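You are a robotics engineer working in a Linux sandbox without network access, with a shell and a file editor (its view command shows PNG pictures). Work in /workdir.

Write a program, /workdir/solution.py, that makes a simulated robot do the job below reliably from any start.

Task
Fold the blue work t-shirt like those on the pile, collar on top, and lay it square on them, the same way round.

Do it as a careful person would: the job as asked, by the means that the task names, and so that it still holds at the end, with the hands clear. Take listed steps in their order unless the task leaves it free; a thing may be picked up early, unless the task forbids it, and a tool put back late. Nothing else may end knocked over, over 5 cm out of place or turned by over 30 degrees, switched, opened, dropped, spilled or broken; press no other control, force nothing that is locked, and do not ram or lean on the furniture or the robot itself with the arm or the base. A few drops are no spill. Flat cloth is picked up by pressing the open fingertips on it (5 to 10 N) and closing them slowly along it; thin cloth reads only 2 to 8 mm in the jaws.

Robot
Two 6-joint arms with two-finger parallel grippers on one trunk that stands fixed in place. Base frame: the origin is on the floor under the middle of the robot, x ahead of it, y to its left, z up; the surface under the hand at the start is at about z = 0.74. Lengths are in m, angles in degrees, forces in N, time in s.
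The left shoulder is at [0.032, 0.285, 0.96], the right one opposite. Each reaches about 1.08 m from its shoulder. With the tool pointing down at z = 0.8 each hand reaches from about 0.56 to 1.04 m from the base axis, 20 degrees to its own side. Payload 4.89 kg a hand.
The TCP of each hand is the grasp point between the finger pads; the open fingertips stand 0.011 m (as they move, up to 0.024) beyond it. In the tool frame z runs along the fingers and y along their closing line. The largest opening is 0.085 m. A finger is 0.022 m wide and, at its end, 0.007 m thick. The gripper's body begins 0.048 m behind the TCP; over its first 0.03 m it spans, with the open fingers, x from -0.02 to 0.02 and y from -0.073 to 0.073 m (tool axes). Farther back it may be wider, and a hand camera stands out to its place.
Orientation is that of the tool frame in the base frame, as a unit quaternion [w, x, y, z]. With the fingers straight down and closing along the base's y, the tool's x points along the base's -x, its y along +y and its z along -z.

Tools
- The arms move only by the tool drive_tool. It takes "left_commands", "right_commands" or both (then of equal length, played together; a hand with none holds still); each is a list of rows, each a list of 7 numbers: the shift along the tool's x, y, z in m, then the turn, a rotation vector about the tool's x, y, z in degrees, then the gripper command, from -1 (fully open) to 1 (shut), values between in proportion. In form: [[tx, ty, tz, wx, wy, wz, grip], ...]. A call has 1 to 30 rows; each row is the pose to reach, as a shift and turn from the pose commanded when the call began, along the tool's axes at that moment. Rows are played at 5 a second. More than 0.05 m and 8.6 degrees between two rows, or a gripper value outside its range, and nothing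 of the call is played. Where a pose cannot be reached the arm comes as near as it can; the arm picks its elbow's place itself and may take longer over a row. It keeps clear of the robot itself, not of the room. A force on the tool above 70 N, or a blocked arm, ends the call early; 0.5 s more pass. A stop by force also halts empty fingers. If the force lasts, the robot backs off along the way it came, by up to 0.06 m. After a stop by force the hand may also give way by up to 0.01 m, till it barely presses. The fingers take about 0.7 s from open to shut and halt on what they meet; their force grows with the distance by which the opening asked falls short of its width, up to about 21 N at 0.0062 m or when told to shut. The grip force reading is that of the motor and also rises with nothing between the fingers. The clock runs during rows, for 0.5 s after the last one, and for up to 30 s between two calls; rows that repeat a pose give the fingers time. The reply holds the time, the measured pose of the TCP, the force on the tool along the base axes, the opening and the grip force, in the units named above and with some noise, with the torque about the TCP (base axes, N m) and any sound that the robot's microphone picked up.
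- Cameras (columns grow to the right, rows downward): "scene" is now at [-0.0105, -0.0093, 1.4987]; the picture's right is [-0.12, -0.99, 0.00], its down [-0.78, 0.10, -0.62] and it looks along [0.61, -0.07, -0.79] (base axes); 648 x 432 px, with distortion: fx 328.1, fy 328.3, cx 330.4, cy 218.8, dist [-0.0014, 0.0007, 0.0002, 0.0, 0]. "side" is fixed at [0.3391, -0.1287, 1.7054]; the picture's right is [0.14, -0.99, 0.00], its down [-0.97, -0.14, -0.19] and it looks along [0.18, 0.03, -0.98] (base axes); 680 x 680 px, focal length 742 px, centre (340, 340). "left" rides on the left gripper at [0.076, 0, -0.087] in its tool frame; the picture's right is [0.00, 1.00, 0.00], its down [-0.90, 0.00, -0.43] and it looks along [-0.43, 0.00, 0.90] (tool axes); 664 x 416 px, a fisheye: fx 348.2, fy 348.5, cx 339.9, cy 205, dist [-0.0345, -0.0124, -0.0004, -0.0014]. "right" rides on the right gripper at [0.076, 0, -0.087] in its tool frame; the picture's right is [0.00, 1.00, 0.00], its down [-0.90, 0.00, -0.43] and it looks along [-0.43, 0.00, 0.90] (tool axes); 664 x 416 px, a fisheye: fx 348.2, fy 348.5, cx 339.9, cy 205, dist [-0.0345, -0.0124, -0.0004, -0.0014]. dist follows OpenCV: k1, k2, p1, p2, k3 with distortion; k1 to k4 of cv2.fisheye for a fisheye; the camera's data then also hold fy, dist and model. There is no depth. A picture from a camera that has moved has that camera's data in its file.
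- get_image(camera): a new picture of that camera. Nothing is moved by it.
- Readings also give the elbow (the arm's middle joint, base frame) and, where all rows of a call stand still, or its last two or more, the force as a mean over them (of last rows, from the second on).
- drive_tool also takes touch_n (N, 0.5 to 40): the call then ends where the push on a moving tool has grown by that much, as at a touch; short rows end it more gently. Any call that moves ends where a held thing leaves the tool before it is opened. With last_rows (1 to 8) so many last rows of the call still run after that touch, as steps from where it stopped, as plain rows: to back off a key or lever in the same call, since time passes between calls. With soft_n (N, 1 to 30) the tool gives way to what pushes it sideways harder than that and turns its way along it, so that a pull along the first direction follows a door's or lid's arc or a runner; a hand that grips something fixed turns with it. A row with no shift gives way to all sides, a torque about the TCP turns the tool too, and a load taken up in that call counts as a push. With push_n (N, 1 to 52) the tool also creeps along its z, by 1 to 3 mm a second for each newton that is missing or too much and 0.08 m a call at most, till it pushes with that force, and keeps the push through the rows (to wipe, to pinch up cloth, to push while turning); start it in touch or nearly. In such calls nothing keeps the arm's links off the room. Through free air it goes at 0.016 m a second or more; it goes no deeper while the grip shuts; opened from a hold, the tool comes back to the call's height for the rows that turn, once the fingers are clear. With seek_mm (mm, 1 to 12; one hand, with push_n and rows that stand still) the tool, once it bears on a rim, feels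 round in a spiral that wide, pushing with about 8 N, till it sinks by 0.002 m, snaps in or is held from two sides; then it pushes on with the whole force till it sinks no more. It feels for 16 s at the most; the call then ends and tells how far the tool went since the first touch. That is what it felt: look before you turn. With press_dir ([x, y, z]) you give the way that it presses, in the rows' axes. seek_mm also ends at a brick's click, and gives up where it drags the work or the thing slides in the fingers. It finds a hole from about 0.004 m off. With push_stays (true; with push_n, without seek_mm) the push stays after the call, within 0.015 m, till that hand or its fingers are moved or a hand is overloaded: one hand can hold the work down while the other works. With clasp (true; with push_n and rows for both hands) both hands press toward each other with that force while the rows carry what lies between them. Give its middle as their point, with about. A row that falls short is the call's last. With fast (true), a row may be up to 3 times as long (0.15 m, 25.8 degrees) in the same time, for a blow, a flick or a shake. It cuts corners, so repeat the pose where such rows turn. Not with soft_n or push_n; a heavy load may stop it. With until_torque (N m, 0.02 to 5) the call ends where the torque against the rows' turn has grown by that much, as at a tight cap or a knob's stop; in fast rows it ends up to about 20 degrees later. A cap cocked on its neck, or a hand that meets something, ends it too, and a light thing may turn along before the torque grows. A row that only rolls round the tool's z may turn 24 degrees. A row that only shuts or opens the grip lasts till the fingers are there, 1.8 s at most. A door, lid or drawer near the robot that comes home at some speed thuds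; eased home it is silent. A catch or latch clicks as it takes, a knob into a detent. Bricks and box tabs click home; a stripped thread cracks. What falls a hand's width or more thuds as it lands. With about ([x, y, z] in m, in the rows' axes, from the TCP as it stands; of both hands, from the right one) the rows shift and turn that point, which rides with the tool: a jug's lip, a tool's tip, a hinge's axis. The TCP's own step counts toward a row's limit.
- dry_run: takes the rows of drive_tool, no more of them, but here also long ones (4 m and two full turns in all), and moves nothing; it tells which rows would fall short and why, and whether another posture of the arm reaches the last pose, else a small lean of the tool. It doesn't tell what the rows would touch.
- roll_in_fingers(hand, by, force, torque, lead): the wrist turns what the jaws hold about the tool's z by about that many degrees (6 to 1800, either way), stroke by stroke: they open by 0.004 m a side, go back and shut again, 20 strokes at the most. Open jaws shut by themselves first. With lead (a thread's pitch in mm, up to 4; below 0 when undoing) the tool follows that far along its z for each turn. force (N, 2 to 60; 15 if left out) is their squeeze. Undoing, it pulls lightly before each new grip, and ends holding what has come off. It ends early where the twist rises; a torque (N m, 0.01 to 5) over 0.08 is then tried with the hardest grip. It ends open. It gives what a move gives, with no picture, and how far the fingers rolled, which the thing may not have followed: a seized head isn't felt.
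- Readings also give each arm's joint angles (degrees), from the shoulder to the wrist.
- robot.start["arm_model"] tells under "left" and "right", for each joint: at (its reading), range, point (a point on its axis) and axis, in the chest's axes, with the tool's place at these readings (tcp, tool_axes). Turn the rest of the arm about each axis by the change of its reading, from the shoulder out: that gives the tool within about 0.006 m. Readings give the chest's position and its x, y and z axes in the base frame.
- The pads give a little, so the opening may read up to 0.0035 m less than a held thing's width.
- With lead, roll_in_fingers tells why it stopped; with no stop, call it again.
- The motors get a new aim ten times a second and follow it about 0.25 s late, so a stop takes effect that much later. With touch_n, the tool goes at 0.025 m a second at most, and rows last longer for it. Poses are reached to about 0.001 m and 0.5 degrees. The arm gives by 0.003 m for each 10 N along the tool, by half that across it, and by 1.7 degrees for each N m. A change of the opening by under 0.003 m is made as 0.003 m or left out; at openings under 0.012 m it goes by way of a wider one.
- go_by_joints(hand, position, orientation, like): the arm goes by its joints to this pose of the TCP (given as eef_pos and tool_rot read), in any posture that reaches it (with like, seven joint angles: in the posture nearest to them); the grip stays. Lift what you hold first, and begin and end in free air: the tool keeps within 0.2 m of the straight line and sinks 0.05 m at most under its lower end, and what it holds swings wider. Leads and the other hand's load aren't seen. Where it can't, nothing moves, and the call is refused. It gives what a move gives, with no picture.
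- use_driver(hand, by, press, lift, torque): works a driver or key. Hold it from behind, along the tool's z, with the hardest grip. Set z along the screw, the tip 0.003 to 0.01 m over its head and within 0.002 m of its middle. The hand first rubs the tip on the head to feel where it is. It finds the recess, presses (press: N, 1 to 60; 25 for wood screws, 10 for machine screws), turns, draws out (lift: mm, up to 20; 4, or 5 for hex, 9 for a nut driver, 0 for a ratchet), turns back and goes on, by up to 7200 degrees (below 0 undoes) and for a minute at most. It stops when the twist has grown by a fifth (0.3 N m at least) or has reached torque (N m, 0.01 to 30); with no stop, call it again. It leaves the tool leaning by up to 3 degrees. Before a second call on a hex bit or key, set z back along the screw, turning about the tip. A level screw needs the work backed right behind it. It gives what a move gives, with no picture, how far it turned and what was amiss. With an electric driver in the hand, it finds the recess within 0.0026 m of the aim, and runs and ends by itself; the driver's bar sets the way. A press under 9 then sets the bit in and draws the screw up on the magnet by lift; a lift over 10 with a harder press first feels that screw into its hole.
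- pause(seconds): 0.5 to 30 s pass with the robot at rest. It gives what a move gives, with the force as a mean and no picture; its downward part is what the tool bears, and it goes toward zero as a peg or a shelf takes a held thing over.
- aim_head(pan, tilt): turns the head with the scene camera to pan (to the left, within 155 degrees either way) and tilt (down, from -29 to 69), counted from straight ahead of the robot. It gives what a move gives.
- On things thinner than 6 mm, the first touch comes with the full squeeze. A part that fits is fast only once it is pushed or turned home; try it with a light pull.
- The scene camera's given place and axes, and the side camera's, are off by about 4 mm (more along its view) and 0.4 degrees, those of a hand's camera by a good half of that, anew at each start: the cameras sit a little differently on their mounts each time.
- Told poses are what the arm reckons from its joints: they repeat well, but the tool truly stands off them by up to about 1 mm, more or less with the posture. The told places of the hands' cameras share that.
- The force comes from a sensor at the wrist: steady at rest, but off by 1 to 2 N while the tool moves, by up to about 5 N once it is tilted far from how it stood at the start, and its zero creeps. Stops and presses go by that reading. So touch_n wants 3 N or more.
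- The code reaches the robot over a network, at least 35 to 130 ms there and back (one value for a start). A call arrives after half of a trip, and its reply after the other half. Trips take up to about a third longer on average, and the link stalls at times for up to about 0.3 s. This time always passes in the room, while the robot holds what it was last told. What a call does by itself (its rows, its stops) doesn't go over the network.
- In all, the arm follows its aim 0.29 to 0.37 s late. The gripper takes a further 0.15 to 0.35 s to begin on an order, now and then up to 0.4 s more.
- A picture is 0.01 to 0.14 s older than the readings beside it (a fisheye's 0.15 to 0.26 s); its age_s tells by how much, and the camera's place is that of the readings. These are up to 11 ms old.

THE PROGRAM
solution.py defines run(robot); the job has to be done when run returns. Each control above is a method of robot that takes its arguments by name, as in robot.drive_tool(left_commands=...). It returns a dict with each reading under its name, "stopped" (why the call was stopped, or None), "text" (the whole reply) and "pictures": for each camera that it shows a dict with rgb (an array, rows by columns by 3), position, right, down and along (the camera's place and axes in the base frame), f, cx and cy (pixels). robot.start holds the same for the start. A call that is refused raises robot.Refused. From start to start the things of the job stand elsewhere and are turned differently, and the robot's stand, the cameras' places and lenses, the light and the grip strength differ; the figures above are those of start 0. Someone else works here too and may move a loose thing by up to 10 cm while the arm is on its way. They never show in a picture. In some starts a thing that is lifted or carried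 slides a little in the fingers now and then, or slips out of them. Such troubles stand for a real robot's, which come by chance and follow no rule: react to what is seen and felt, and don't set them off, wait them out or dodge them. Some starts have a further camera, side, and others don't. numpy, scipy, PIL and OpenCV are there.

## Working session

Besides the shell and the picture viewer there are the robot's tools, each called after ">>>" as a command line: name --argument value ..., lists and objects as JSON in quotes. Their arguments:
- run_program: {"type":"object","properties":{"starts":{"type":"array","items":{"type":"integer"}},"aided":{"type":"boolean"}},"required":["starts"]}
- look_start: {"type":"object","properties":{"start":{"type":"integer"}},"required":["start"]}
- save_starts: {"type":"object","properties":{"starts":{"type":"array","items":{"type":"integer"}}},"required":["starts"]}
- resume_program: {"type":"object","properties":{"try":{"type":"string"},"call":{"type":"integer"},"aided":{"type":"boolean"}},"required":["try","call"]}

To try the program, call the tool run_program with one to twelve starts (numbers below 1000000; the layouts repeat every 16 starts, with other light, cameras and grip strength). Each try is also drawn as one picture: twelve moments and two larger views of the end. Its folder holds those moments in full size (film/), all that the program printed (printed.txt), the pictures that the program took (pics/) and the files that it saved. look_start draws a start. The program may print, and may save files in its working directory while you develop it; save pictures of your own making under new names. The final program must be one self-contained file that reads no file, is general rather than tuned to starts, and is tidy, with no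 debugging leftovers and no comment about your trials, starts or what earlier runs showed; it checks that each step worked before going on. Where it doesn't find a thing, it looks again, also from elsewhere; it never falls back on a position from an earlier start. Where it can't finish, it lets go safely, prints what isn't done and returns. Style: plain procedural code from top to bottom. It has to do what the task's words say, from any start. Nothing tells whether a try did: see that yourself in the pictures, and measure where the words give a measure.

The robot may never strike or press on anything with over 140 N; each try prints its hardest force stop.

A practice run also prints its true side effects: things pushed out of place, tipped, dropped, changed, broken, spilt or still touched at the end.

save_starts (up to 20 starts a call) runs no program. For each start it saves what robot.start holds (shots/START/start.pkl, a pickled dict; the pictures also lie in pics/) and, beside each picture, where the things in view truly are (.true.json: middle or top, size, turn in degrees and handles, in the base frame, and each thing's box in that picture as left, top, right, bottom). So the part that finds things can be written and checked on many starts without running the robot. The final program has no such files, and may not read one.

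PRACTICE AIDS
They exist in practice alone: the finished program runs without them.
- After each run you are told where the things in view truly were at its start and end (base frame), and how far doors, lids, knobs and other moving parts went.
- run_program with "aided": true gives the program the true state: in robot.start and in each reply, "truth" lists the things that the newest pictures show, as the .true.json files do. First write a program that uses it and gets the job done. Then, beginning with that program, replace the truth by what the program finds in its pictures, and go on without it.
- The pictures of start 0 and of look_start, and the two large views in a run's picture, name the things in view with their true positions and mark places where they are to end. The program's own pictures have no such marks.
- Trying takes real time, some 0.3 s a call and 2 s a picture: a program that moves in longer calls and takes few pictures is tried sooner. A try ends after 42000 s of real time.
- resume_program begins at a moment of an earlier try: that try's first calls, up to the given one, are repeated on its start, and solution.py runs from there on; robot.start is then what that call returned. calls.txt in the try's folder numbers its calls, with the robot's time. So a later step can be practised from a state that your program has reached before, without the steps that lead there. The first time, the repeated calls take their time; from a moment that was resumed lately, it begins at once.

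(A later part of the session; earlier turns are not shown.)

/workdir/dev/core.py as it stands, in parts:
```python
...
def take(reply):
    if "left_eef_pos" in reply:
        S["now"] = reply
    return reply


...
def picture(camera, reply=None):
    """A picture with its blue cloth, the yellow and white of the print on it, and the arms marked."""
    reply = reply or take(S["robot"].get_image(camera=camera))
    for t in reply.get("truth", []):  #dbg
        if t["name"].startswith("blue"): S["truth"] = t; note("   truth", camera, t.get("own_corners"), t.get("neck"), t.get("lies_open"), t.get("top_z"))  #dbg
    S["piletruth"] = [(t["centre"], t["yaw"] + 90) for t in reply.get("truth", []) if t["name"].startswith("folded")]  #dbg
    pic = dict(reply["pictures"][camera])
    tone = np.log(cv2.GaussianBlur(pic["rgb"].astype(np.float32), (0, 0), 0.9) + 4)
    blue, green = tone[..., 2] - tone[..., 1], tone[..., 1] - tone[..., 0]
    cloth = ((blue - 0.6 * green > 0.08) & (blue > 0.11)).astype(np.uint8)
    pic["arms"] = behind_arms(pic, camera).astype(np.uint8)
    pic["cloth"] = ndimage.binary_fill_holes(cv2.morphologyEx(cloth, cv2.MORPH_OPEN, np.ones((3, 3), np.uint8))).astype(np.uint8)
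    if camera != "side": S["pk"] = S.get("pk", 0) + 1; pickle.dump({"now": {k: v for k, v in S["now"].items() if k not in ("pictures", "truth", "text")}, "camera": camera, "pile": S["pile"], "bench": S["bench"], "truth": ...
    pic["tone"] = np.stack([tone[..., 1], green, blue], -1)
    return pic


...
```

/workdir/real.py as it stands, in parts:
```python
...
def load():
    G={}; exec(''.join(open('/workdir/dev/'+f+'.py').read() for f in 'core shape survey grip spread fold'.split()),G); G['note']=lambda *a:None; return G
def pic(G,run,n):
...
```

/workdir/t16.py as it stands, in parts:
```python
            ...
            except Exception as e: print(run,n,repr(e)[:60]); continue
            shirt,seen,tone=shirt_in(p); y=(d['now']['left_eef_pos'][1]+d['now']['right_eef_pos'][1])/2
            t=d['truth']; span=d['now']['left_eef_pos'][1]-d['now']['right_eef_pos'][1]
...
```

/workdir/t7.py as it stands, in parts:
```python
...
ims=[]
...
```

View /workdir/v/m0.png

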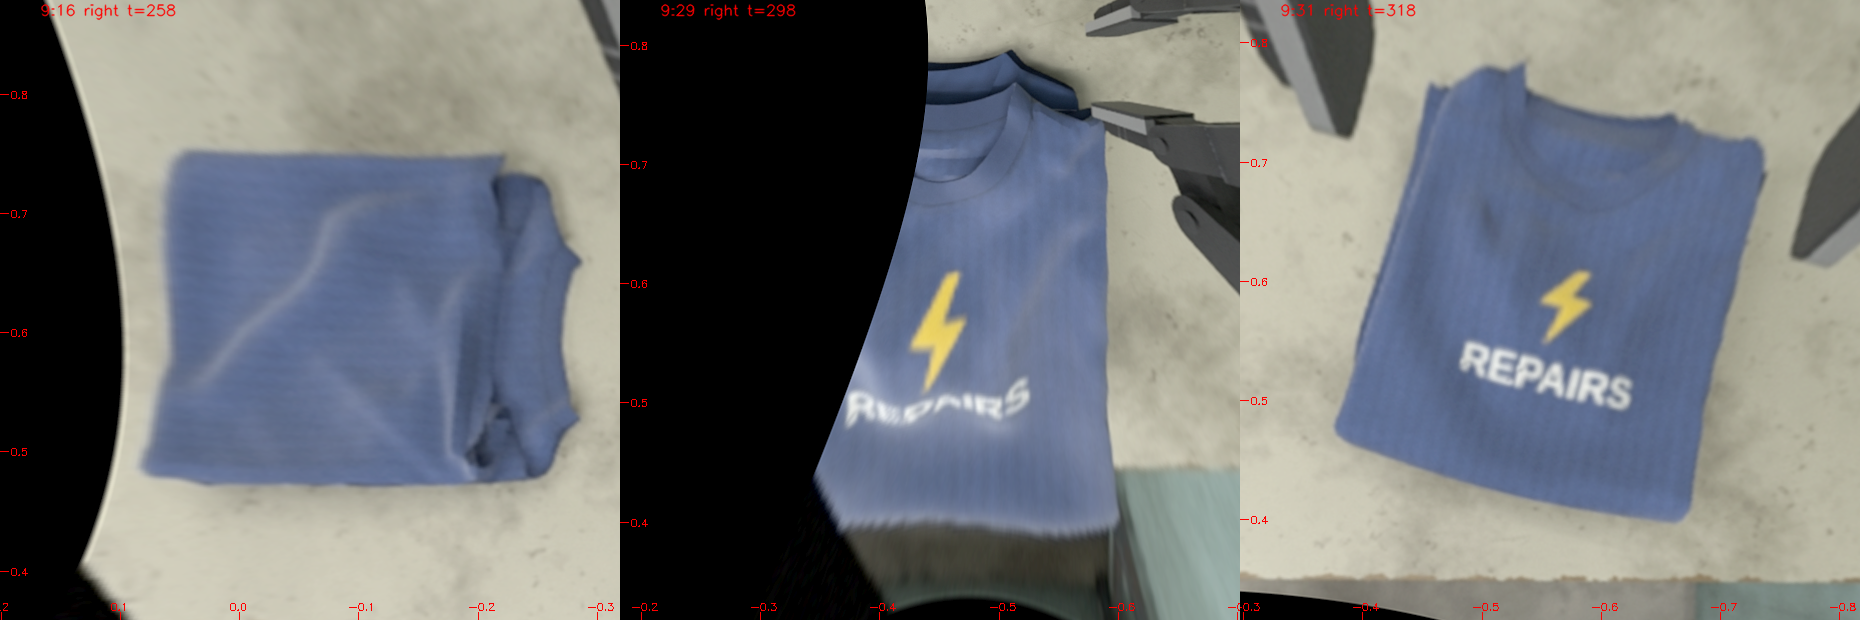

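View /workdir/runs/020_start9/film.png

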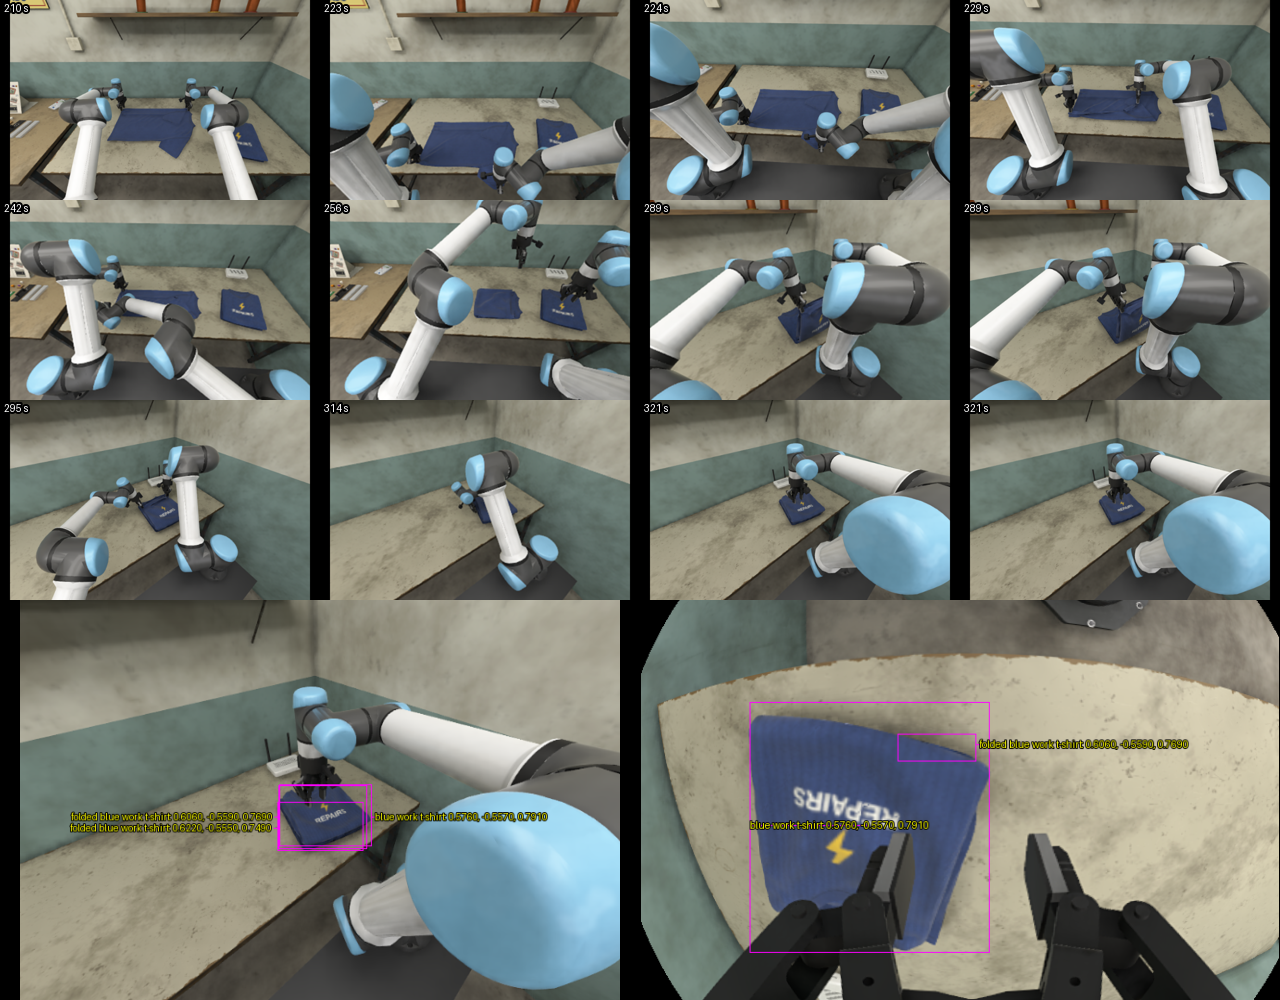

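```bash
cd /workdir && mkdir -p old/dev020 && cp dev/{core,shape,survey,grip,spread,fold,exp}.py old/dev020/; ls *.py; for k in 0 1 2 3 4 5 6 7 8 9 10 11 12 13 14 15; do f=runs/017_start$k/log.txt; [ -f $f ] || continue; echo "== $k"; python3 - $f <<'EOF'
import sys,re
t=0;out=[]
for l in open(sys.argv[1]):
    m=re.match(r't=([\d.]+)',l)
    if m: t=float(m[1])
    if l.startswith('hanging'):
        a=l.split(); out.append(f'\n  [{t:.0f}] depth {a[1]} print {a[2]} span {a[3]}')
    elif l.startswith('hem?'): out.append(' '+l.strip())
    elif l.startswith('no grasp'): out.append(' NOGRASP')
    elif l.startswith('target'): out.append(' T'+l.split()[1][0]+('' if '->' in l and l.strip()[-1]==']' else '(lost)'))
    elif l.startswith('side'): out.append(' SIDE '+l[l.index('faults'):].strip())
    elif l.startswith('TROUBLE'): out.append(' '+l.strip())
    elif 'left the tool' in l: out.append(' slip')
print(''.join(out))
EOF
done
```

```text
build.py
cal.py
cam.py
crop.py
ed.py
geo.py
geo2.py
geo3.py
geo4.py
geo5.py
holds.py
laid.py
laid2.py
laid3.py
mock.py
mont.py
real.py
solution.py
t1.py
t10.py
t11.py
t12.py
t13.py
t14.py
t15.py
t16.py
t17.py
t18.py
t19.py
t2.py
t3.py
t4.py
t5.py
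t6.py
t7.py
t8.py
t9.py
== 0
 Tl
  [24] depth 0.632 print 0 span 0.0 Tr
  [43] depth 0.284 print 63 span 0.603 Tl
  [64] depth 0.54 print 0 span 0.412 Tr
  [87] depth 0.492 print 0 span 0.646 Tl
  [111] depth 0.5 print 219 span 0.647 hem? 0.368 0.003 0.027 Tl Tr
  [132] depth 0.632 print 0 span 0.361 Tr
  [156] depth 0.408 print 0 span 0.605 SIDE faults [1.053, -4.428, 0.272, -1.466] face False Tr
  [183] depth 0.708 print 0 span 0.0 Tl
  [203] depth 0.512 print 243 span 0.738 Tr TROUBLE the shirt could not be spread out
== 1
 Tr
  [22] depth 0.688 print 0 span 0.0 Tl
  [41] depth 0.396 print 0 span 0.697 Tr
  [64] depth 0.528 print 104 span 0.56 Tl
  [86] depth 0.624 print 0 span 0.582 Tr
  [109] depth 0.424 print 60 span 0.794 Tl
  [131] depth 0.548 print 0 span 0.74 hem? 0.367 0.002 0.012 Tl(lost) Tr Tr
  [162] depth 0.816 print 0 span 0.0 Tl
  [181] depth 0.432 print 60 span 0.823 Tr TROUBLE the shirt could not be spread out
== 2
 Tl
  [21] depth 0.688 print 0 span 0.0 Tr
  [39] depth 0.344 print 0 span 0.679 Tl
  [60] depth 0.644 print 2 span 0.44 hem? 0.39 0.007 0.022 Tl Tr
  [80] depth 0.636 print 190 span 0.404 Tr
  [101] depth 0.312 print 0 span 0.738 Tl
  [122] depth 0.38 print 0 span 0.69 Tr
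  [144] depth 0.704 print 0 span 0.471 Tr
  [168] depth 0.42 print 87 span 0.63 SIDE faults [0.913, -4.61, 0.949, -0.717] face True Tr
  [195] depth 0.62 print 0 span 0.0 Tl
  [212] depth 0.464 print 3 span 0.64 Tr TROUBLE the shirt could not be spread out
== 3
 Tr
  [26] depth 0.7 print 0 span 0.0 Tl
  [44] depth 0.404 print 0 span 0.686 Tr
  [68] depth 0.524 print 10 span 0.587 Tl
  [91] depth 0.628 print 0 span 0.562 Tr
  [113] depth 0.42 print 0 span 0.818 Tl
  [136] depth 0.512 print 0 span 0.717 hem? 0.468 0.002 0.009 Tl Tr
  [157] depth 0.62 print 226 span 0.475 Tr
  [182] depth 0.508 print 0 span 0.667 SIDE faults [0.463, -1.068, 0.3, -0.501] face False Tr Tl Tl Tr NOGRASP TROUBLE the shirt was not laid on the pile
== 5
 Tl
  [22] depth 0.744 print 0 span 0.0 Tr
  [39] depth 0.36 print 0 span 0.712 Tl
  [59] depth 0.704 print 0 span 0.456 hem? 0.396 0.003 0.029 Tl Tr
  [80] depth 0.684 print 176 span 0.408 Tr
  [105] depth 0.492 print 0 span 0.662 SIDE faults [0.272, -4.977, 0.231, -1.23] face False Tr
  [133] depth 0.736 print 0 span 0.0 Tl
  [151] depth 0.464 print 152 span 0.737 Tr
  [173] depth 0.596 print 0 span 0.543 Tl TROUBLE the shirt could not be spread out
== 6
 Tr
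  [30] depth 0.712 print 0 span 0.0 Tl
  [48] depth 0.392 print 0 span 0.703 Tr
  [70] depth 0.552 print 119 span 0.557 hem? 0.37 0.003 0.016 Tl Tr
  [91] depth 0.632 print 0 span 0.372 Tr
  [112] depth 0.368 print 0 span 0.717 Tl
  [132] depth 0.632 print 216 span 0.47 Tr
  [155] depth 0.428 print 0 span 0.776 Tl
  [177] depth 0.636 print 226 span 0.566 Tr TROUBLE the shirt could not be spread out
== 7
 Tr
  [37] depth 0.632 print 49 span 0.0 Tl
  [62] depth 0.388 print 53 span 0.608 Tr
  [83] depth 0.616 print 0 span 0.522 hem? 0.447 0.003 0.01 Tl Tr
  [106] depth 0.668 print 223 span 0.463 Tr
  [130] depth 0.524 print 0 span 0.644 SIDE faults [0.427, -1.258, 0.139, -0.468] face False Tr
  [157] depth 0.796 print 0 span 0.0 Tl
  [176] depth 0.432 print 36 span 0.785 Tr TROUBLE the shirt could not be spread out
== 8
 Tl
  [23] depth 0.756 print 0 span 0.0 Tr
  [42] depth 0.5 print 229 span 0.72 Tl
  [65] depth 0.516 print 0 span 0.714 hem? 0.45 0.003 0.014 Tl Tr
  [91] depth 0.864 print 0 span 0.0 Tl
  [110] depth 0.368 print 0 span 0.808 Tr(lost)
  [130] depth 0.868 print 0 span 0.0 Tr
  [151] depth 0.34 print 0 span 0.809 Tl
  [175] depth 0.428 print 0 span 0.575 Tr TROUBLE the shirt could not be spread out
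== 9
 Tl
  [23] depth 0.772 print 0 span 0.0 Tr
  [42] depth 0.476 print 252 span 0.761 hem? 0.378 0.003 0.033 Tl Tr
  [64] depth 0.644 print 0 span 0.417 Tr
  [88] depth 0.44 print 65 span 0.788 Tl
  [109] depth 0.624 print 0 span 0.574 Tr
  [130] depth 0.504 print 24 span 0.72 hem? 0.46 0.004 0.012 Tl Tr
  [151] depth 0.604 print 0 span 0.479 Tr
  [176] depth 0.484 print 97 span 0.659 SIDE faults [0.704, 0.185, 0.054, -0.564] face True Tl Tr
  [203] depth 0.48 print 0 span 0.666 SIDE faults [0.591, 0.476, 0.429, -0.125] face False Tr Tl Tl Tr Tl Tr slip TROUBLE the pile cannot be made out
== 11
 Tr
  [19] depth 0.708 print 1 span 0.0 Tl
  [38] depth 0.428 print 0 span 0.742 Tr
  [59] depth 0.512 print 26 span 0.631 hem? 0.432 0.003 0.014 Tl Tr slip
  [83] depth 0.712 print 0 span 0.0 Tr
  [101] depth 0.316 print 0 span 0.723 Tl
  [123] depth 0.704 print 0 span 0.324 Tr
  [144] depth 0.42 print 51 span 0.8 Tl
  [165] depth 0.56 print 0 span 0.581 Tr
  [187] depth 0.504 print 0 span 0.698 hem? 0.461 0.002 0.011 Tl Tr TROUBLE the shirt could not be spread out
== 13
 Tl
  [24] depth 0.796 print 0 span 0.0 Tr
  [43] depth 0.328 print 0 span 0.7 Tl(lost)
  [60] depth 0.756 print 0 span 0.0 Tl
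  [80] depth 0.4 print 56 span 0.75 Tr
  [103] depth 0.648 print 0 span 0.501 Tl
  [127] depth 0.5 print 0 span 0.727 hem? 0.46 0.003 0.015 Tl Tr
  [148] depth 0.6 print 0 span 0.46 Tr
  [176] depth 0.508 print 75 span 0.648 SIDE faults [0.749, -1.225, 0.325, -0.601] face True Tl Tr
  [203] depth 0.536 print 0 span 0.682 SIDE faults [0.633, -1.589, 1.52, 0.163] face False Tr Tl(lost) TROUBLE the sides were not folded
== 14
 Tr
  [21] depth 0.784 print 0 span 0.0 Tl
  [40] depth 0.304 print 0 span 0.786 Tr
  [62] depth 0.628 print 62 span 0.43 Tl
  [84] depth 0.452 print 0 span 0.755 Tr
  [106] depth 0.604 print 242 span 0.581 Tl
  [128] depth 0.492 print 0 span 0.706 hem? 0.462 0.004 0.017 Tl Tr
  [147] depth 0.636 print 228 span 0.463 Tr
  [171] depth 0.512 print 0 span 0.653 SIDE faults [0.597, -0.337, 0.072, -0.303] face False Tr Tl Tl Tr Tl Tr slip
```

```bash
cd /workdir && for k in 8 11 1; do echo == $k; grep -n -A14 "^hem?" runs/017_start$k/log.txt | head -22 | cut -c1-230; done; cat laid3.py
```

```text
== 8
70:hem? 0.45 0.003 0.014
71-t=74.6 n=1 real=37 | l [0.886 0.499 0.905] F[0.0, -0.3, 0.5] w=0.0449 | r [ 0.886 -0.206  0.904] F[0.0, 0.4, 0.6] w=0.0453
72-t=76.9 n=8 real=4 | l [0.486 0.377 0.88 ] F[0.3, 0.3, 0.8] w=0.0449 | r [ 0.506 -0.072  0.882] F[0.5, 0.1, 0.4] w=0.0453
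73-   truth left [[0.474, -0.097, 0.742], [0.507, 0.374, 0.752], [0.905, 0.422, 0.756], [0.846, -0.23, 0.759]] [0.841, 0.096, 0.746] 0.68 0.78
74-   pic 18 left
75-   truth right [[0.474, -0.097, 0.742], [0.507, 0.374, 0.752], [0.905, 0.422, 0.756], [0.846, -0.23, 0.759]] [0.841, 0.096, 0.746] 0.68 0.78
76-   pic 19 right
77-target left [0.486, 0.376] [0.707, -0.707] 0.06 -> [0.52, 0.355] [0.72, -0.694]
78-target right [0.506, -0.073] [0.707, 0.707] 0.06 -> [0.491, -0.085] [0.789, 0.615]
79-t=79.3 n=5 real=14 | l [0.52  0.354 0.764] F[-2.3, 0.2, 8.5] w=0.0405 | r [ 0.492 -0.085  0.764] F[-1.1, -0.8, 8.5] w=0.0407
80-t=81.7 n=2 real=43 | l [0.521 0.354 0.766] F[-1.4, -0.8, 10.2] w=0.0044 | r [ 0.491 -0.084  0.766] F[-3.1, 1.7, 13.1] w=0.0044
81-t=84.6 n=11 real=46 | l [0.5   0.219 1.395] F[0.0, 0.1, 0.0] w=0.0007 | r [ 0.499 -0.218  1.396] F[-0.3, 0.7, -0.6] w=0.0039
82-t=86.4 n=1 real=26 | l [0.5   0.219 1.396] F[-0.2, 0.0, 0.3] w=0.0444 | r [ 0.499 -0.218  1.396] F[-0.2, 0.4, -1.1] w=0.0039
83-t=90.6 n=17 real=62 | l [0.419 0.62  1.05 ] F[0.9, -0.8, 0.7] w=0.0444 | r [0.549 0.028 1.56 ] F[-1.0, 0.8, -1.9] w=0.0039
84-   truth scene [[0.54, 0.04, 1.538], [0.522, 0.087, 1.098], [0.505, 0.005, 0.782], [0.599, 0.018, 0.999]] [0.515, -0.017, 0.867] 0.07 1.554
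== 11
69:hem? 0.432 0.003 0.014
70-t=67.2 n=1 real=31 | l [0.884 0.431 0.905] F[-0.1, -0.4, 0.4] w=0.0448 | r [ 0.882 -0.19   0.904] F[-1.3, -0.8, 0.5] w=0.0456
71-t=69.4 n=7 real=9 | l [0.533 0.353 0.882] F[-0.2, -0.2, 0.2] w=0.0443 | r [ 0.504 -0.079  0.88 ] F[-0.7, -0.2, 0.4] w=0.0456
72-   truth left [[0.515, 0.355, 0.742], [0.529, -0.063, 0.742], [0.832, -0.193, 0.741], [0.854, 0.405, 0.775]] [0.864, 0.094, 0.746] 0.65 0.787
73-   pic 18 left
74-   truth right [[0.515, 0.355, 0.742], [0.529, -0.063, 0.742], [0.832, -0.193, 0.741], [0.854, 0.405, 0.775]] [0.864, 0.094, 0.746] 0.65 0.787
75-   pic 19 right
76-target left [0.533, 0.351] [0.707, -0.707] 0.06 -> [0.53, 0.337] [0.642, -0.767]
77-target right [0.504, -0.08] [0.707, 0.707] 0.06 -> [0.505, -0.059] [0.802, 0.597]
78-t=72.2 n=5 real=29 | l [0.53  0.337 0.765] F[-1.3, 0.2, 10.3] w=0.0408 | r [ 0.506 -0.059  0.766] F[-1.7, -1.7, 10.0] w=0.0405
79-t=73.8 n=2 real=34 | l [0.53  0.337 0.766] F[-3.4, -2.7, 19.3] w=0.0035 | r [ 0.507 -0.059  0.768] F[1.9, -3.6, 18.4] w=0.0065
80-   >> stopped in row 3 (right hand): the held thing left the tool; the commanded pose is now the measured one
81-t=74.9 n=11 real=23 | l [0.523 0.298 0.946] F[0.5, -0.2, -1.0] w=0.0032 | r [ 0.506 -0.098  0.944] F[-0.8, -0.9, -0.5] w=0.0
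82-t=77.9 n=11 real=49 | l [0.5   0.197 1.401] F[0.2, -0.8, -1.1] w=0.0032 | r [ 0.499 -0.198  1.4  ] F[-0.5, -0.5, -0.3] w=0.0
83-t=79.4 n=1 real=19 | l [0.5   0.197 1.401] F[-0.1, -0.6, -1.1] w=0.0032 | r [ 0.499 -0.198  1.4  ] F[-0.9, -0.6, -0.1] w=0.0448
--
170:hem? 0.461 0.002 0.011
171-t=196.0 n=1 real=29 | l [0.874 0.496 0.902] F[-0.5, 0.1, 0.0] w=0.0448 | r [ 0.874 -0.192  0.902] F[-0.7, 0.2, 0.1] w=0.0448
172-t=198.1 n=7 real=1 | l [0.509 0.366 0.881] F[-0.5, 0.1, 0.1] w=0.0448 | r [ 0.52  -0.096  0.881] F[-0.9, -0.1, 0.0] w=0.0448
173-   truth left [[0.486, 0.378, 0.742], [0.514, -0.084, 0.749], [0.88, -0.138, 0.741], [0.814, 0.507, 0.748]] [0.834, 0.173, 0.746] 0.63 0.788
174-   pic 37 left
175-   truth right [[0.486, 0.378, 0.742], [0.514, -0.084, 0.749], [0.88, -0.138, 0.741], [0.814, 0.507, 0.748]] [0.834, 0.173, 0.746] 0.63 0.788
== 1
118:hem? 0.367 0.002 0.012
119-t=140.6 n=1 real=37 | l [0.909 0.767 0.922] F[0.4, -0.9, -0.2] w=0.0451 | r [0.908 0.035 0.92 ] F[-0.1, 0.8, 0.3] w=0.0451
120-t=143.1 n=8 real=1 | l [0.515 0.508 0.881] F[0.3, 0.1, -0.1] w=0.0451 | r [0.552 0.143 0.881] F[0.5, 0.5, 0.4] w=0.0451
121-   truth left [[0.546, 0.158, 0.742], [0.498, 0.587, 0.752], [0.908, 0.722, 0.75], [0.863, 0.048, 0.751]] [0.878, 0.388, 0.746] 0.66 0.787
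122-   pic 27 left
123-   truth right [[0.546, 0.158, 0.742], [0.498, 0.587, 0.752], [0.908, 0.722, 0.75], [0.863, 0.048, 0.751]] [0.878, 0.388, 0.746] 0.66 0.787
124-   pic 28 right
125-target left [0.516, 0.507] [0.707, -0.707] 0.06 ->
126-target right [0.551, 0.143] [0.707, 0.707] 0.06 -> [0.557, 0.151] [0.645, 0.764]
127-t=146.1 n=9 real=2 | l [0.422 0.62  1.05 ] F[-0.1, -0.8, 0.0] w=0.0451 | r [ 0.421 -0.4    1.049] F[0.2, 0.6, -0.1] w=0.0451
128-   truth scene [[0.546, 0.158, 0.742], [0.498, 0.587, 0.752], [0.908, 0.722, 0.75], [0.863, 0.048, 0.751]] [0.878, 0.388, 0.746] 0.66 0.787
129-   pic 29 scene
130-t=149.4 n=6 real=1 | l [0.683 0.38  1.04 ] F[-0.6, -0.2, -0.5] w=0.0851 | r [ 0.42  -0.4    1.049] F[0.5, 0.8, 0.2] w=0.0451
131-   truth left [[0.546, 0.158, 0.742], [0.498, 0.587, 0.752], [0.908, 0.722, 0.75], [0.863, 0.048, 0.751]] [0.878, 0.388, 0.746] 0.66 0.787
132-   pic 30 left
import sys,glob,cv2,numpy as np,os
run=sys.argv[1]; ks=sys.argv[2:]; N=int(os.environ.get('N',9)); W=int(os.environ.get('W',215))
ims=[]
for k in ks:
    row=[]
    for f in sorted(glob.glob(f'runs/{run}_start{k}/d*.png')):
        if 'head_' in f or 'side_' in f or 'left_' in f or 'right_' in f or 'onpile' in f: continue
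        if any(s in f for s in os.environ.get('SKIP','zzz').split(',')): continue
        if os.environ.get('ONLY') and not any(s in f for s in os.environ['ONLY'].split(',')): continue
        im=cv2.imread(f)[30:350,130:520]
        im=cv2.resize(np.clip(im.astype(float)*1.35,0,255).astype('u1'),(W,W*320//390),interpolation=cv2.INTER_AREA)
        cv2.putText(im,k+' '+os.path.basename(f)[2:-4],(3,13),0,0.45,(0,0,255),1,cv2.LINE_AA); row.append(im)
    while row and len(row)%N and not os.environ.get('PACK'): row.append(row[0]*0)
    ims+=row
while len(ims)%N: ims.append(ims[0]*0)
cv2.imwrite('v/m0.png',np.vstack([np.hstack(ims[i:i+N]) for i in range(0,len(ims),N)]))
```

```bash
cd /workdir && ONLY=rough,flat,front PACK=1 N=4 W=480 python3 laid3.py 017 3 7 9 13 14 0 2 5; for k in 3 7 9 13 14; do grep -B6 "^side" runs/017_start$k/log.txt | grep -E "truth left|^side" | cut -c1-190; done
```

```text
   truth left [[0.75, 0.497, 0.742], [0.942, 0.491, 0.745], [0.913, 0.009, 0.748], [0.57, -0.009, 0.741]] [0.921, -0.15, 0.742] 0.7 0.773
side [0.912, -0.162, 83.982] guess [0.893, -0.175, 90.0] faults [0.463, -1.068, 0.3, -0.501] face False
   truth left [[0.629, 0.315, 0.743], [0.822, 0.266, 0.747], [0.806, -0.203, 0.745], [0.442, -0.172, 0.749]] [0.784, -0.337, 0.742] 0.7 0.78
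side [0.782, -0.349, 84.384] guess [0.782, -0.363, 90.0] faults [0.427, -1.258, 0.139, -0.468] face False
   truth left [[0.837, 0.39, 0.751], [0.639, 0.425, 0.742], [0.456, -0.101, 0.741], [0.805, -0.095, 0.75]] [0.805, -0.263, 0.742] 0.73 0.773
side [0.801, -0.279, 83.231] guess [0.787, -0.28, 90.0] faults [0.704, 0.185, 0.054, -0.564] face True
   truth left [[0.581, 0.426, 0.742], [0.852, 0.398, 0.753], [0.742, -0.138, 0.748], [0.451, -0.102, 0.741]] [0.794, -0.256, 0.742] 0.77 0.763
side [0.801, -0.27, 88.496] guess [0.787, -0.28, 90.0] faults [0.591, 0.476, 0.429, -0.125] face False
   truth left [[0.81, 0.471, 0.749], [0.654, 0.459, 0.742], [0.444, -0.021, 0.747], [0.774, 0.004, 0.747]] [0.796, -0.174, 0.742] 0.69 0.791
side [0.792, -0.189, 82.79] guess [0.766, -0.195, 90.0] faults [0.749, -1.225, 0.325, -0.601] face True
   truth left [[0.565, 0.446, 0.742], [0.834, 0.483, 0.744], [0.73, -0.036, 0.755], [0.503, 0.021, 0.741]] [0.798, -0.166, 0.742] 0.74 0.775
side [0.805, -0.183, 91.954] guess [0.782, -0.195, 90.0] faults [0.633, -1.589, 1.52, 0.163] face False
   truth left [[0.657, 0.4, 0.742], [0.88, 0.363, 0.759], [0.867, -0.097, 0.753], [0.507, -0.127, 0.742]] [0.859, -0.263, 0.742] 0.72 0.772
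side [0.854, -0.28, 86.367] guess [0.838, -0.28, 90.0] faults [0.597, -0.337, 0.072, -0.303] face False
```

View /workdir/v/m0.png

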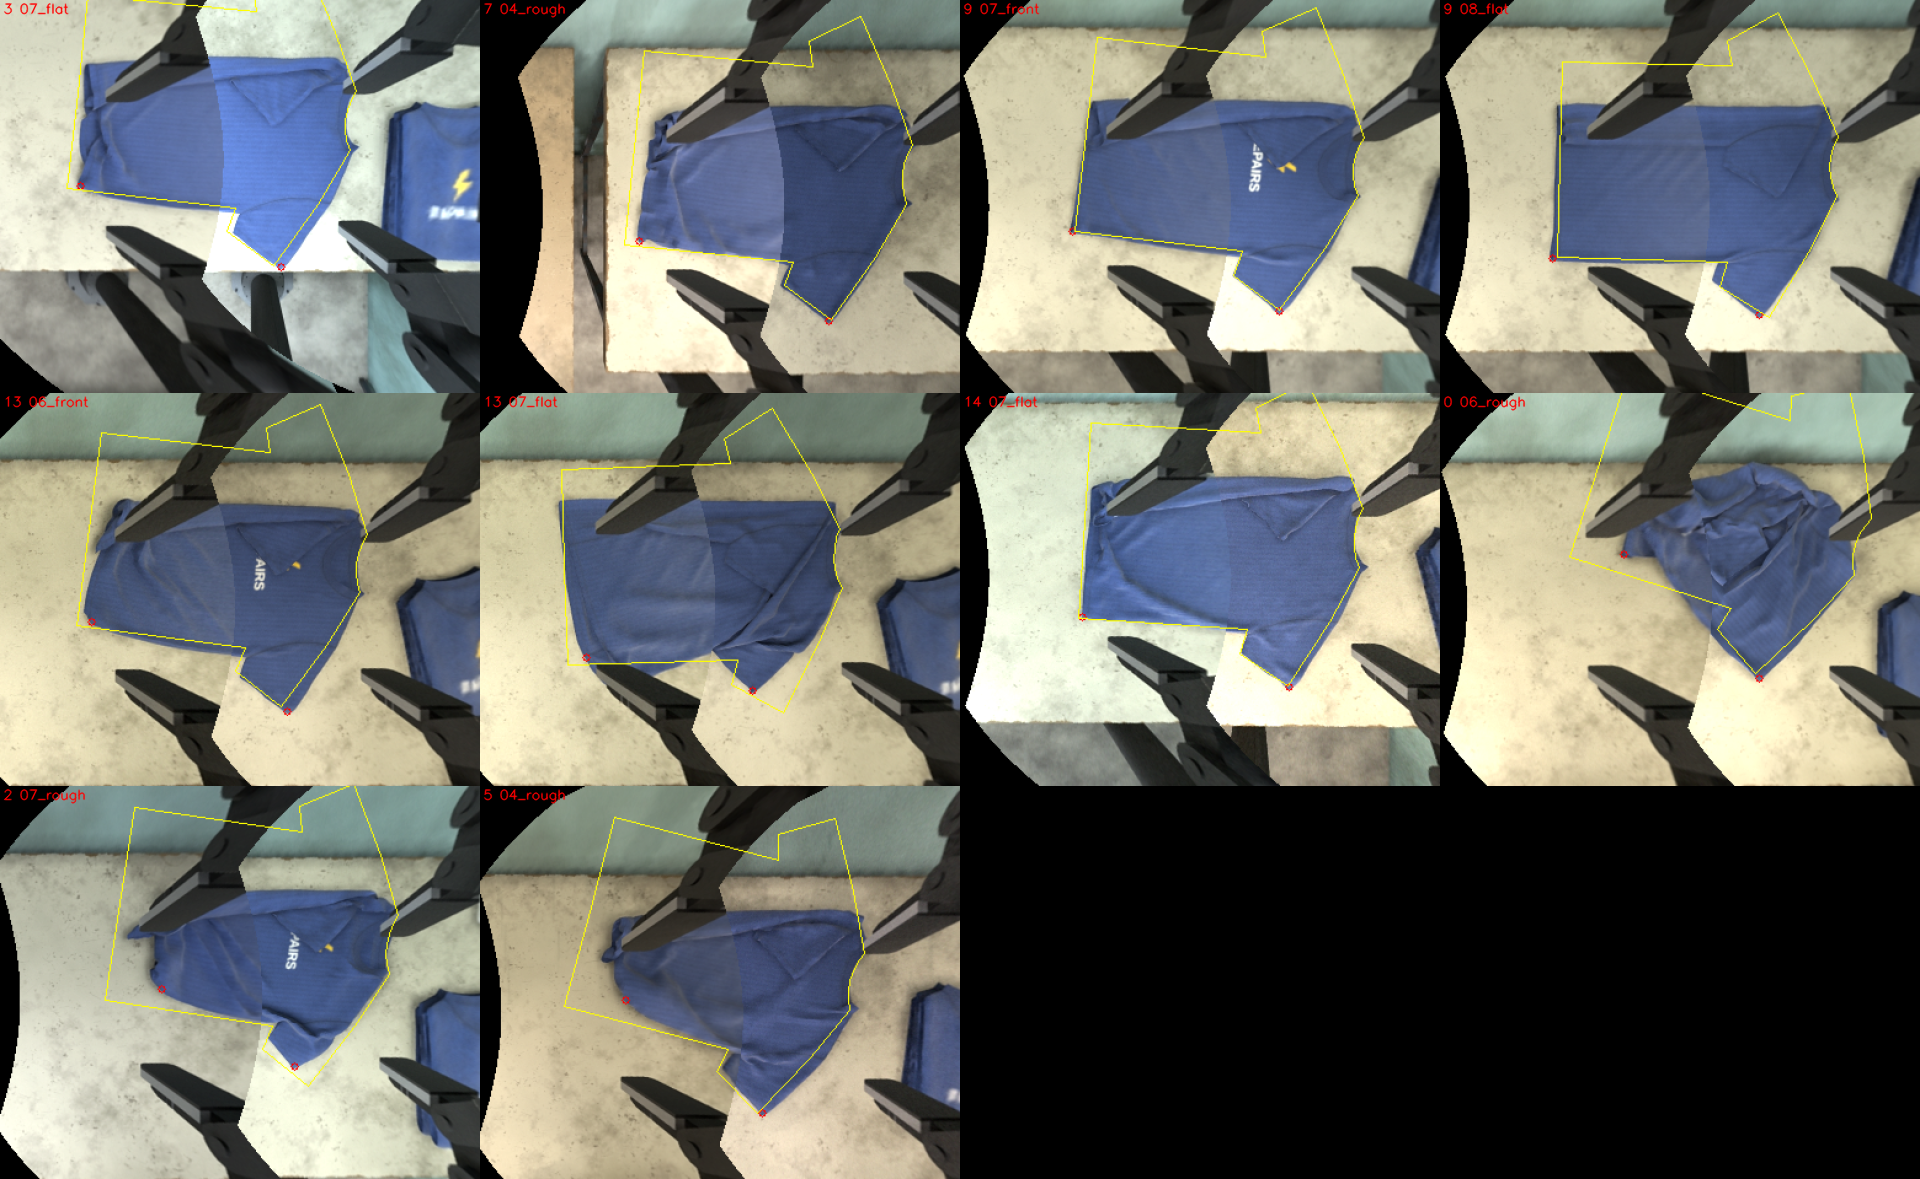

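```bash
cd /workdir && cat real.py; python3 - <<'EOF'
import re,glob,cv2,numpy as np
from real import *
G=load(); ims=[]
for k in (3,7,14,9,13):
    L=open(f'runs/017_start{k}/log.txt').read().split('\n'); last=None; hang=None
    for l in L:
        m=re.match(r'   pic (\d+) scene',l)
        if m: last=int(m[1])
        if l.startswith('hanging'): hang=last
        if l.startswith('side'):
            p,d=pic(G,f'runs/017_start{k}',hang); now=d['now']; c=(np.array(now['left_eef_pos'])+now['right_eef_pos'])/2
            y,z=np.meshgrid(np.linspace(0.45,-0.45,480),np.linspace(0.12,-0.66,416)); u,v,ok=G['project'](p,c+np.stack([0*y,y,z],-1))
            im=cv2.remap(p['rgb'][...,::-1].copy(),u.astype('f4'),v.astype('f4'),cv2.INTER_CUBIC); im=(255*(im/255.)**0.6).astype('u1')
            cv2.putText(im,f"{k} t={now['time_s']:.0f}",(5,15),0,0.5,(0,0,255),1); ims.append(im)
            print(k,now['time_s'],np.round(now['left_eef_pos'],3),np.round(now['right_eef_pos'],3),d['truth']['own_corners'],d['truth']['neck'])
while len(ims)%4: ims.append(ims[0]*0)
cv2.imwrite('v/m0.png',np.vstack([np.hstack(ims[i:i+4]) for i in range(0,len(ims),4)]))
EOF
awk '/^side/{n++} n==1' runs/017_start13/log.txt | grep -v truth | cut -c1-200 | head -24
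```

```text
"""load real pictures of a try for offline checks"""
import pickle,glob,json,cv2,numpy as np,os
def load():
    G={}; exec(''.join(open('/workdir/dev/'+f+'.py').read() for f in 'core shape survey grip spread fold'.split()),G); G['note']=lambda *a:None; return G
def pic(G,run,n):
    f=glob.glob(f'{run}/p{n:03d}_*.pkl')[0]; d=pickle.load(open(f,'rb')); S=G['S']; S.update(now=d['now'],pile=d['pile'],bench=d['bench'],jaw={})
    cam=d['camera']; js=sorted(glob.glob(f'{run}/pics/*_{cam}.json')); js=[j for j in js if 'true' not in j]
    k=sum(1 for g in glob.glob(f'{run}/p*_{cam}.pkl') if os.path.basename(g)<os.path.basename(f)); j=js[k]
    c=json.load(open(j)); c['rgb']=cv2.imread(j[:-4]+'png')[...,::-1].copy()
    assert np.allclose(c['position'],d['pos'],atol=2e-3),(j,c['position'],d['pos'])
    os.makedirs('/tmp/junk',exist_ok=True); w=os.getcwd(); os.chdir('/tmp/junk')
    for a in('position','right','down','along'): c[a]=np.array(c[a])
    p=G['picture'](cam,{'pictures':{cam:c}}); os.chdir(w); return p,d
3 182.7 [0.554 0.441 1.391] [ 0.555 -0.226  1.406] [[0.611, 0.344, 0.954], [0.543, 0.451, 1.364], [0.539, -0.1, 1.222], [0.575, -0.166, 0.879]] [0.55, -0.251, 1.247]
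7 131.1 [0.499 0.318 1.391] [ 0.501 -0.326  1.406] [[0.567, 0.262, 0.961], [0.485, 0.316, 1.362], [0.478, -0.22, 1.236], [0.532, -0.24, 0.861]] [0.496, -0.355, 1.22]
14 172.2 [0.5   0.327 1.391] [ 0.502 -0.326  1.406] [[0.564, 0.253, 0.94], [0.485, 0.329, 1.367], [0.476, -0.2, 1.236], [0.538, -0.258, 0.879]] [0.51, -0.358, 1.239]
9 177.4 [0.502 0.329 1.391] [ 0.502 -0.33   1.405] [[0.487, 0.343, 1.375], [0.529, 0.27, 0.952], [0.544, -0.27, 0.876], [0.482, -0.203, 1.223]] [0.489, -0.363, 1.244]
9 203.0 [0.501 0.332 1.347] [ 0.503 -0.333  1.448] [[0.532, 0.278, 0.965], [0.489, 0.309, 1.244], [0.482, -0.248, 1.224], [0.523, -0.234, 0.929]] [0.505, -0.357, 1.28]
13 177.3 [0.5   0.413 1.391] [ 0.502 -0.235  1.406] [[0.484, 0.434, 1.379], [0.563, 0.322, 0.976], [0.535, -0.178, 0.885], [0.483, -0.099, 1.21]] [0.5, -0.269, 1.257]
13 203.3 [0.501 0.434 1.348] [ 0.503 -0.248  1.447] [[0.488, 0.304, 0.977], [0.497, 0.393, 1.241], [0.458, -0.145, 1.226], [0.529, -0.148, 0.932]] [0.517, -0.274, 1.286]
side [0.792, -0.189, 82.79] guess [0.766, -0.195, 90.0] faults [0.749, -1.225, 0.325, -0.601] face True
t=193.3 n=5 real=2 | l [0.735 0.498 0.882] F[0.8, -0.5, 0.1] w=0.0448 | r [ 0.649 -0.137  0.881] F[0.5, 0.0, 0.1] w=0.0448
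   pic 35 left
   pic 36 right
target left [0.734, 0.499] [-0.126, -0.992] 0 -> [0.731, 0.47] [-0.126, -0.992]
target right [0.649, -0.137] [-0.221, 0.975] 0 -> [0.649, -0.138] [-0.221, 0.975]
t=195.5 n=5 real=22 | l [0.731 0.471 0.764] F[-1.5, -0.2, 6.9] w=0.04 | r [ 0.649 -0.138  0.764] F[-0.6, -0.3, 5.0] w=0.04
t=197.4 n=2 real=67 | l [0.731 0.471 0.766] F[-1.9, -0.5, 9.6] w=0.0028 | r [ 0.649 -0.138  0.766] F[2.4, 0.4, 8.3] w=0.0036
t=200.7 n=13 real=102 | l [0.501 0.401 1.347] F[0.1, -1.2, -0.4] w=0.0028 | r [ 0.505 -0.212  1.447] F[0.5, 0.6, -1.2] w=0.0036
   >> stopped in row 3 (right hand): the force on the tool changed by as much as was asked; the commanded pose now lies on the row's line, as far along as the tool got
t=203.3 n=6 real=53 | l [0.501 0.434 1.348] F[0.6, -3.9, 0.1] w=0.0028 | r [ 0.503 -0.248  1.447] F[0.8, 3.9, -1.3] w=0.0036
   pic 37 scene
hanging 0.536 0 0.682
t=208.3 n=20 real=111 | l [0.911 0.514 0.804] F[0.4, -3.2, 0.2] w=0.0028 | r [ 0.915 -0.163  0.809] F[-0.2, 3.4, 0.4] w=0.0036
t=209.5 n=2 real=26 | l [0.926 0.5   0.776] F[-0.7, 0.0, 0.0] w=0.0028 | r [ 0.925 -0.149  0.774] F[0.7, 0.7, 0.2] w=0.0036
t=211.0 n=1 real=26 | l [0.926 0.501 0.775] F[-0.7, 0.4, -0.5] w=0.0452 | r [ 0.926 -0.149  0.774] F[0.2, 0.6, -0.2] w=0.0452
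t=213.3 n=7 real=17 | l [0.702 0.586 1.011] F[0.9, -0.6, -0.3] w=0.0852 | r [ 0.701 -0.006  1.01 ] F[0.1, -0.3, -0.1] w=0.0852
   pic 38 right
   pic 39 left
```

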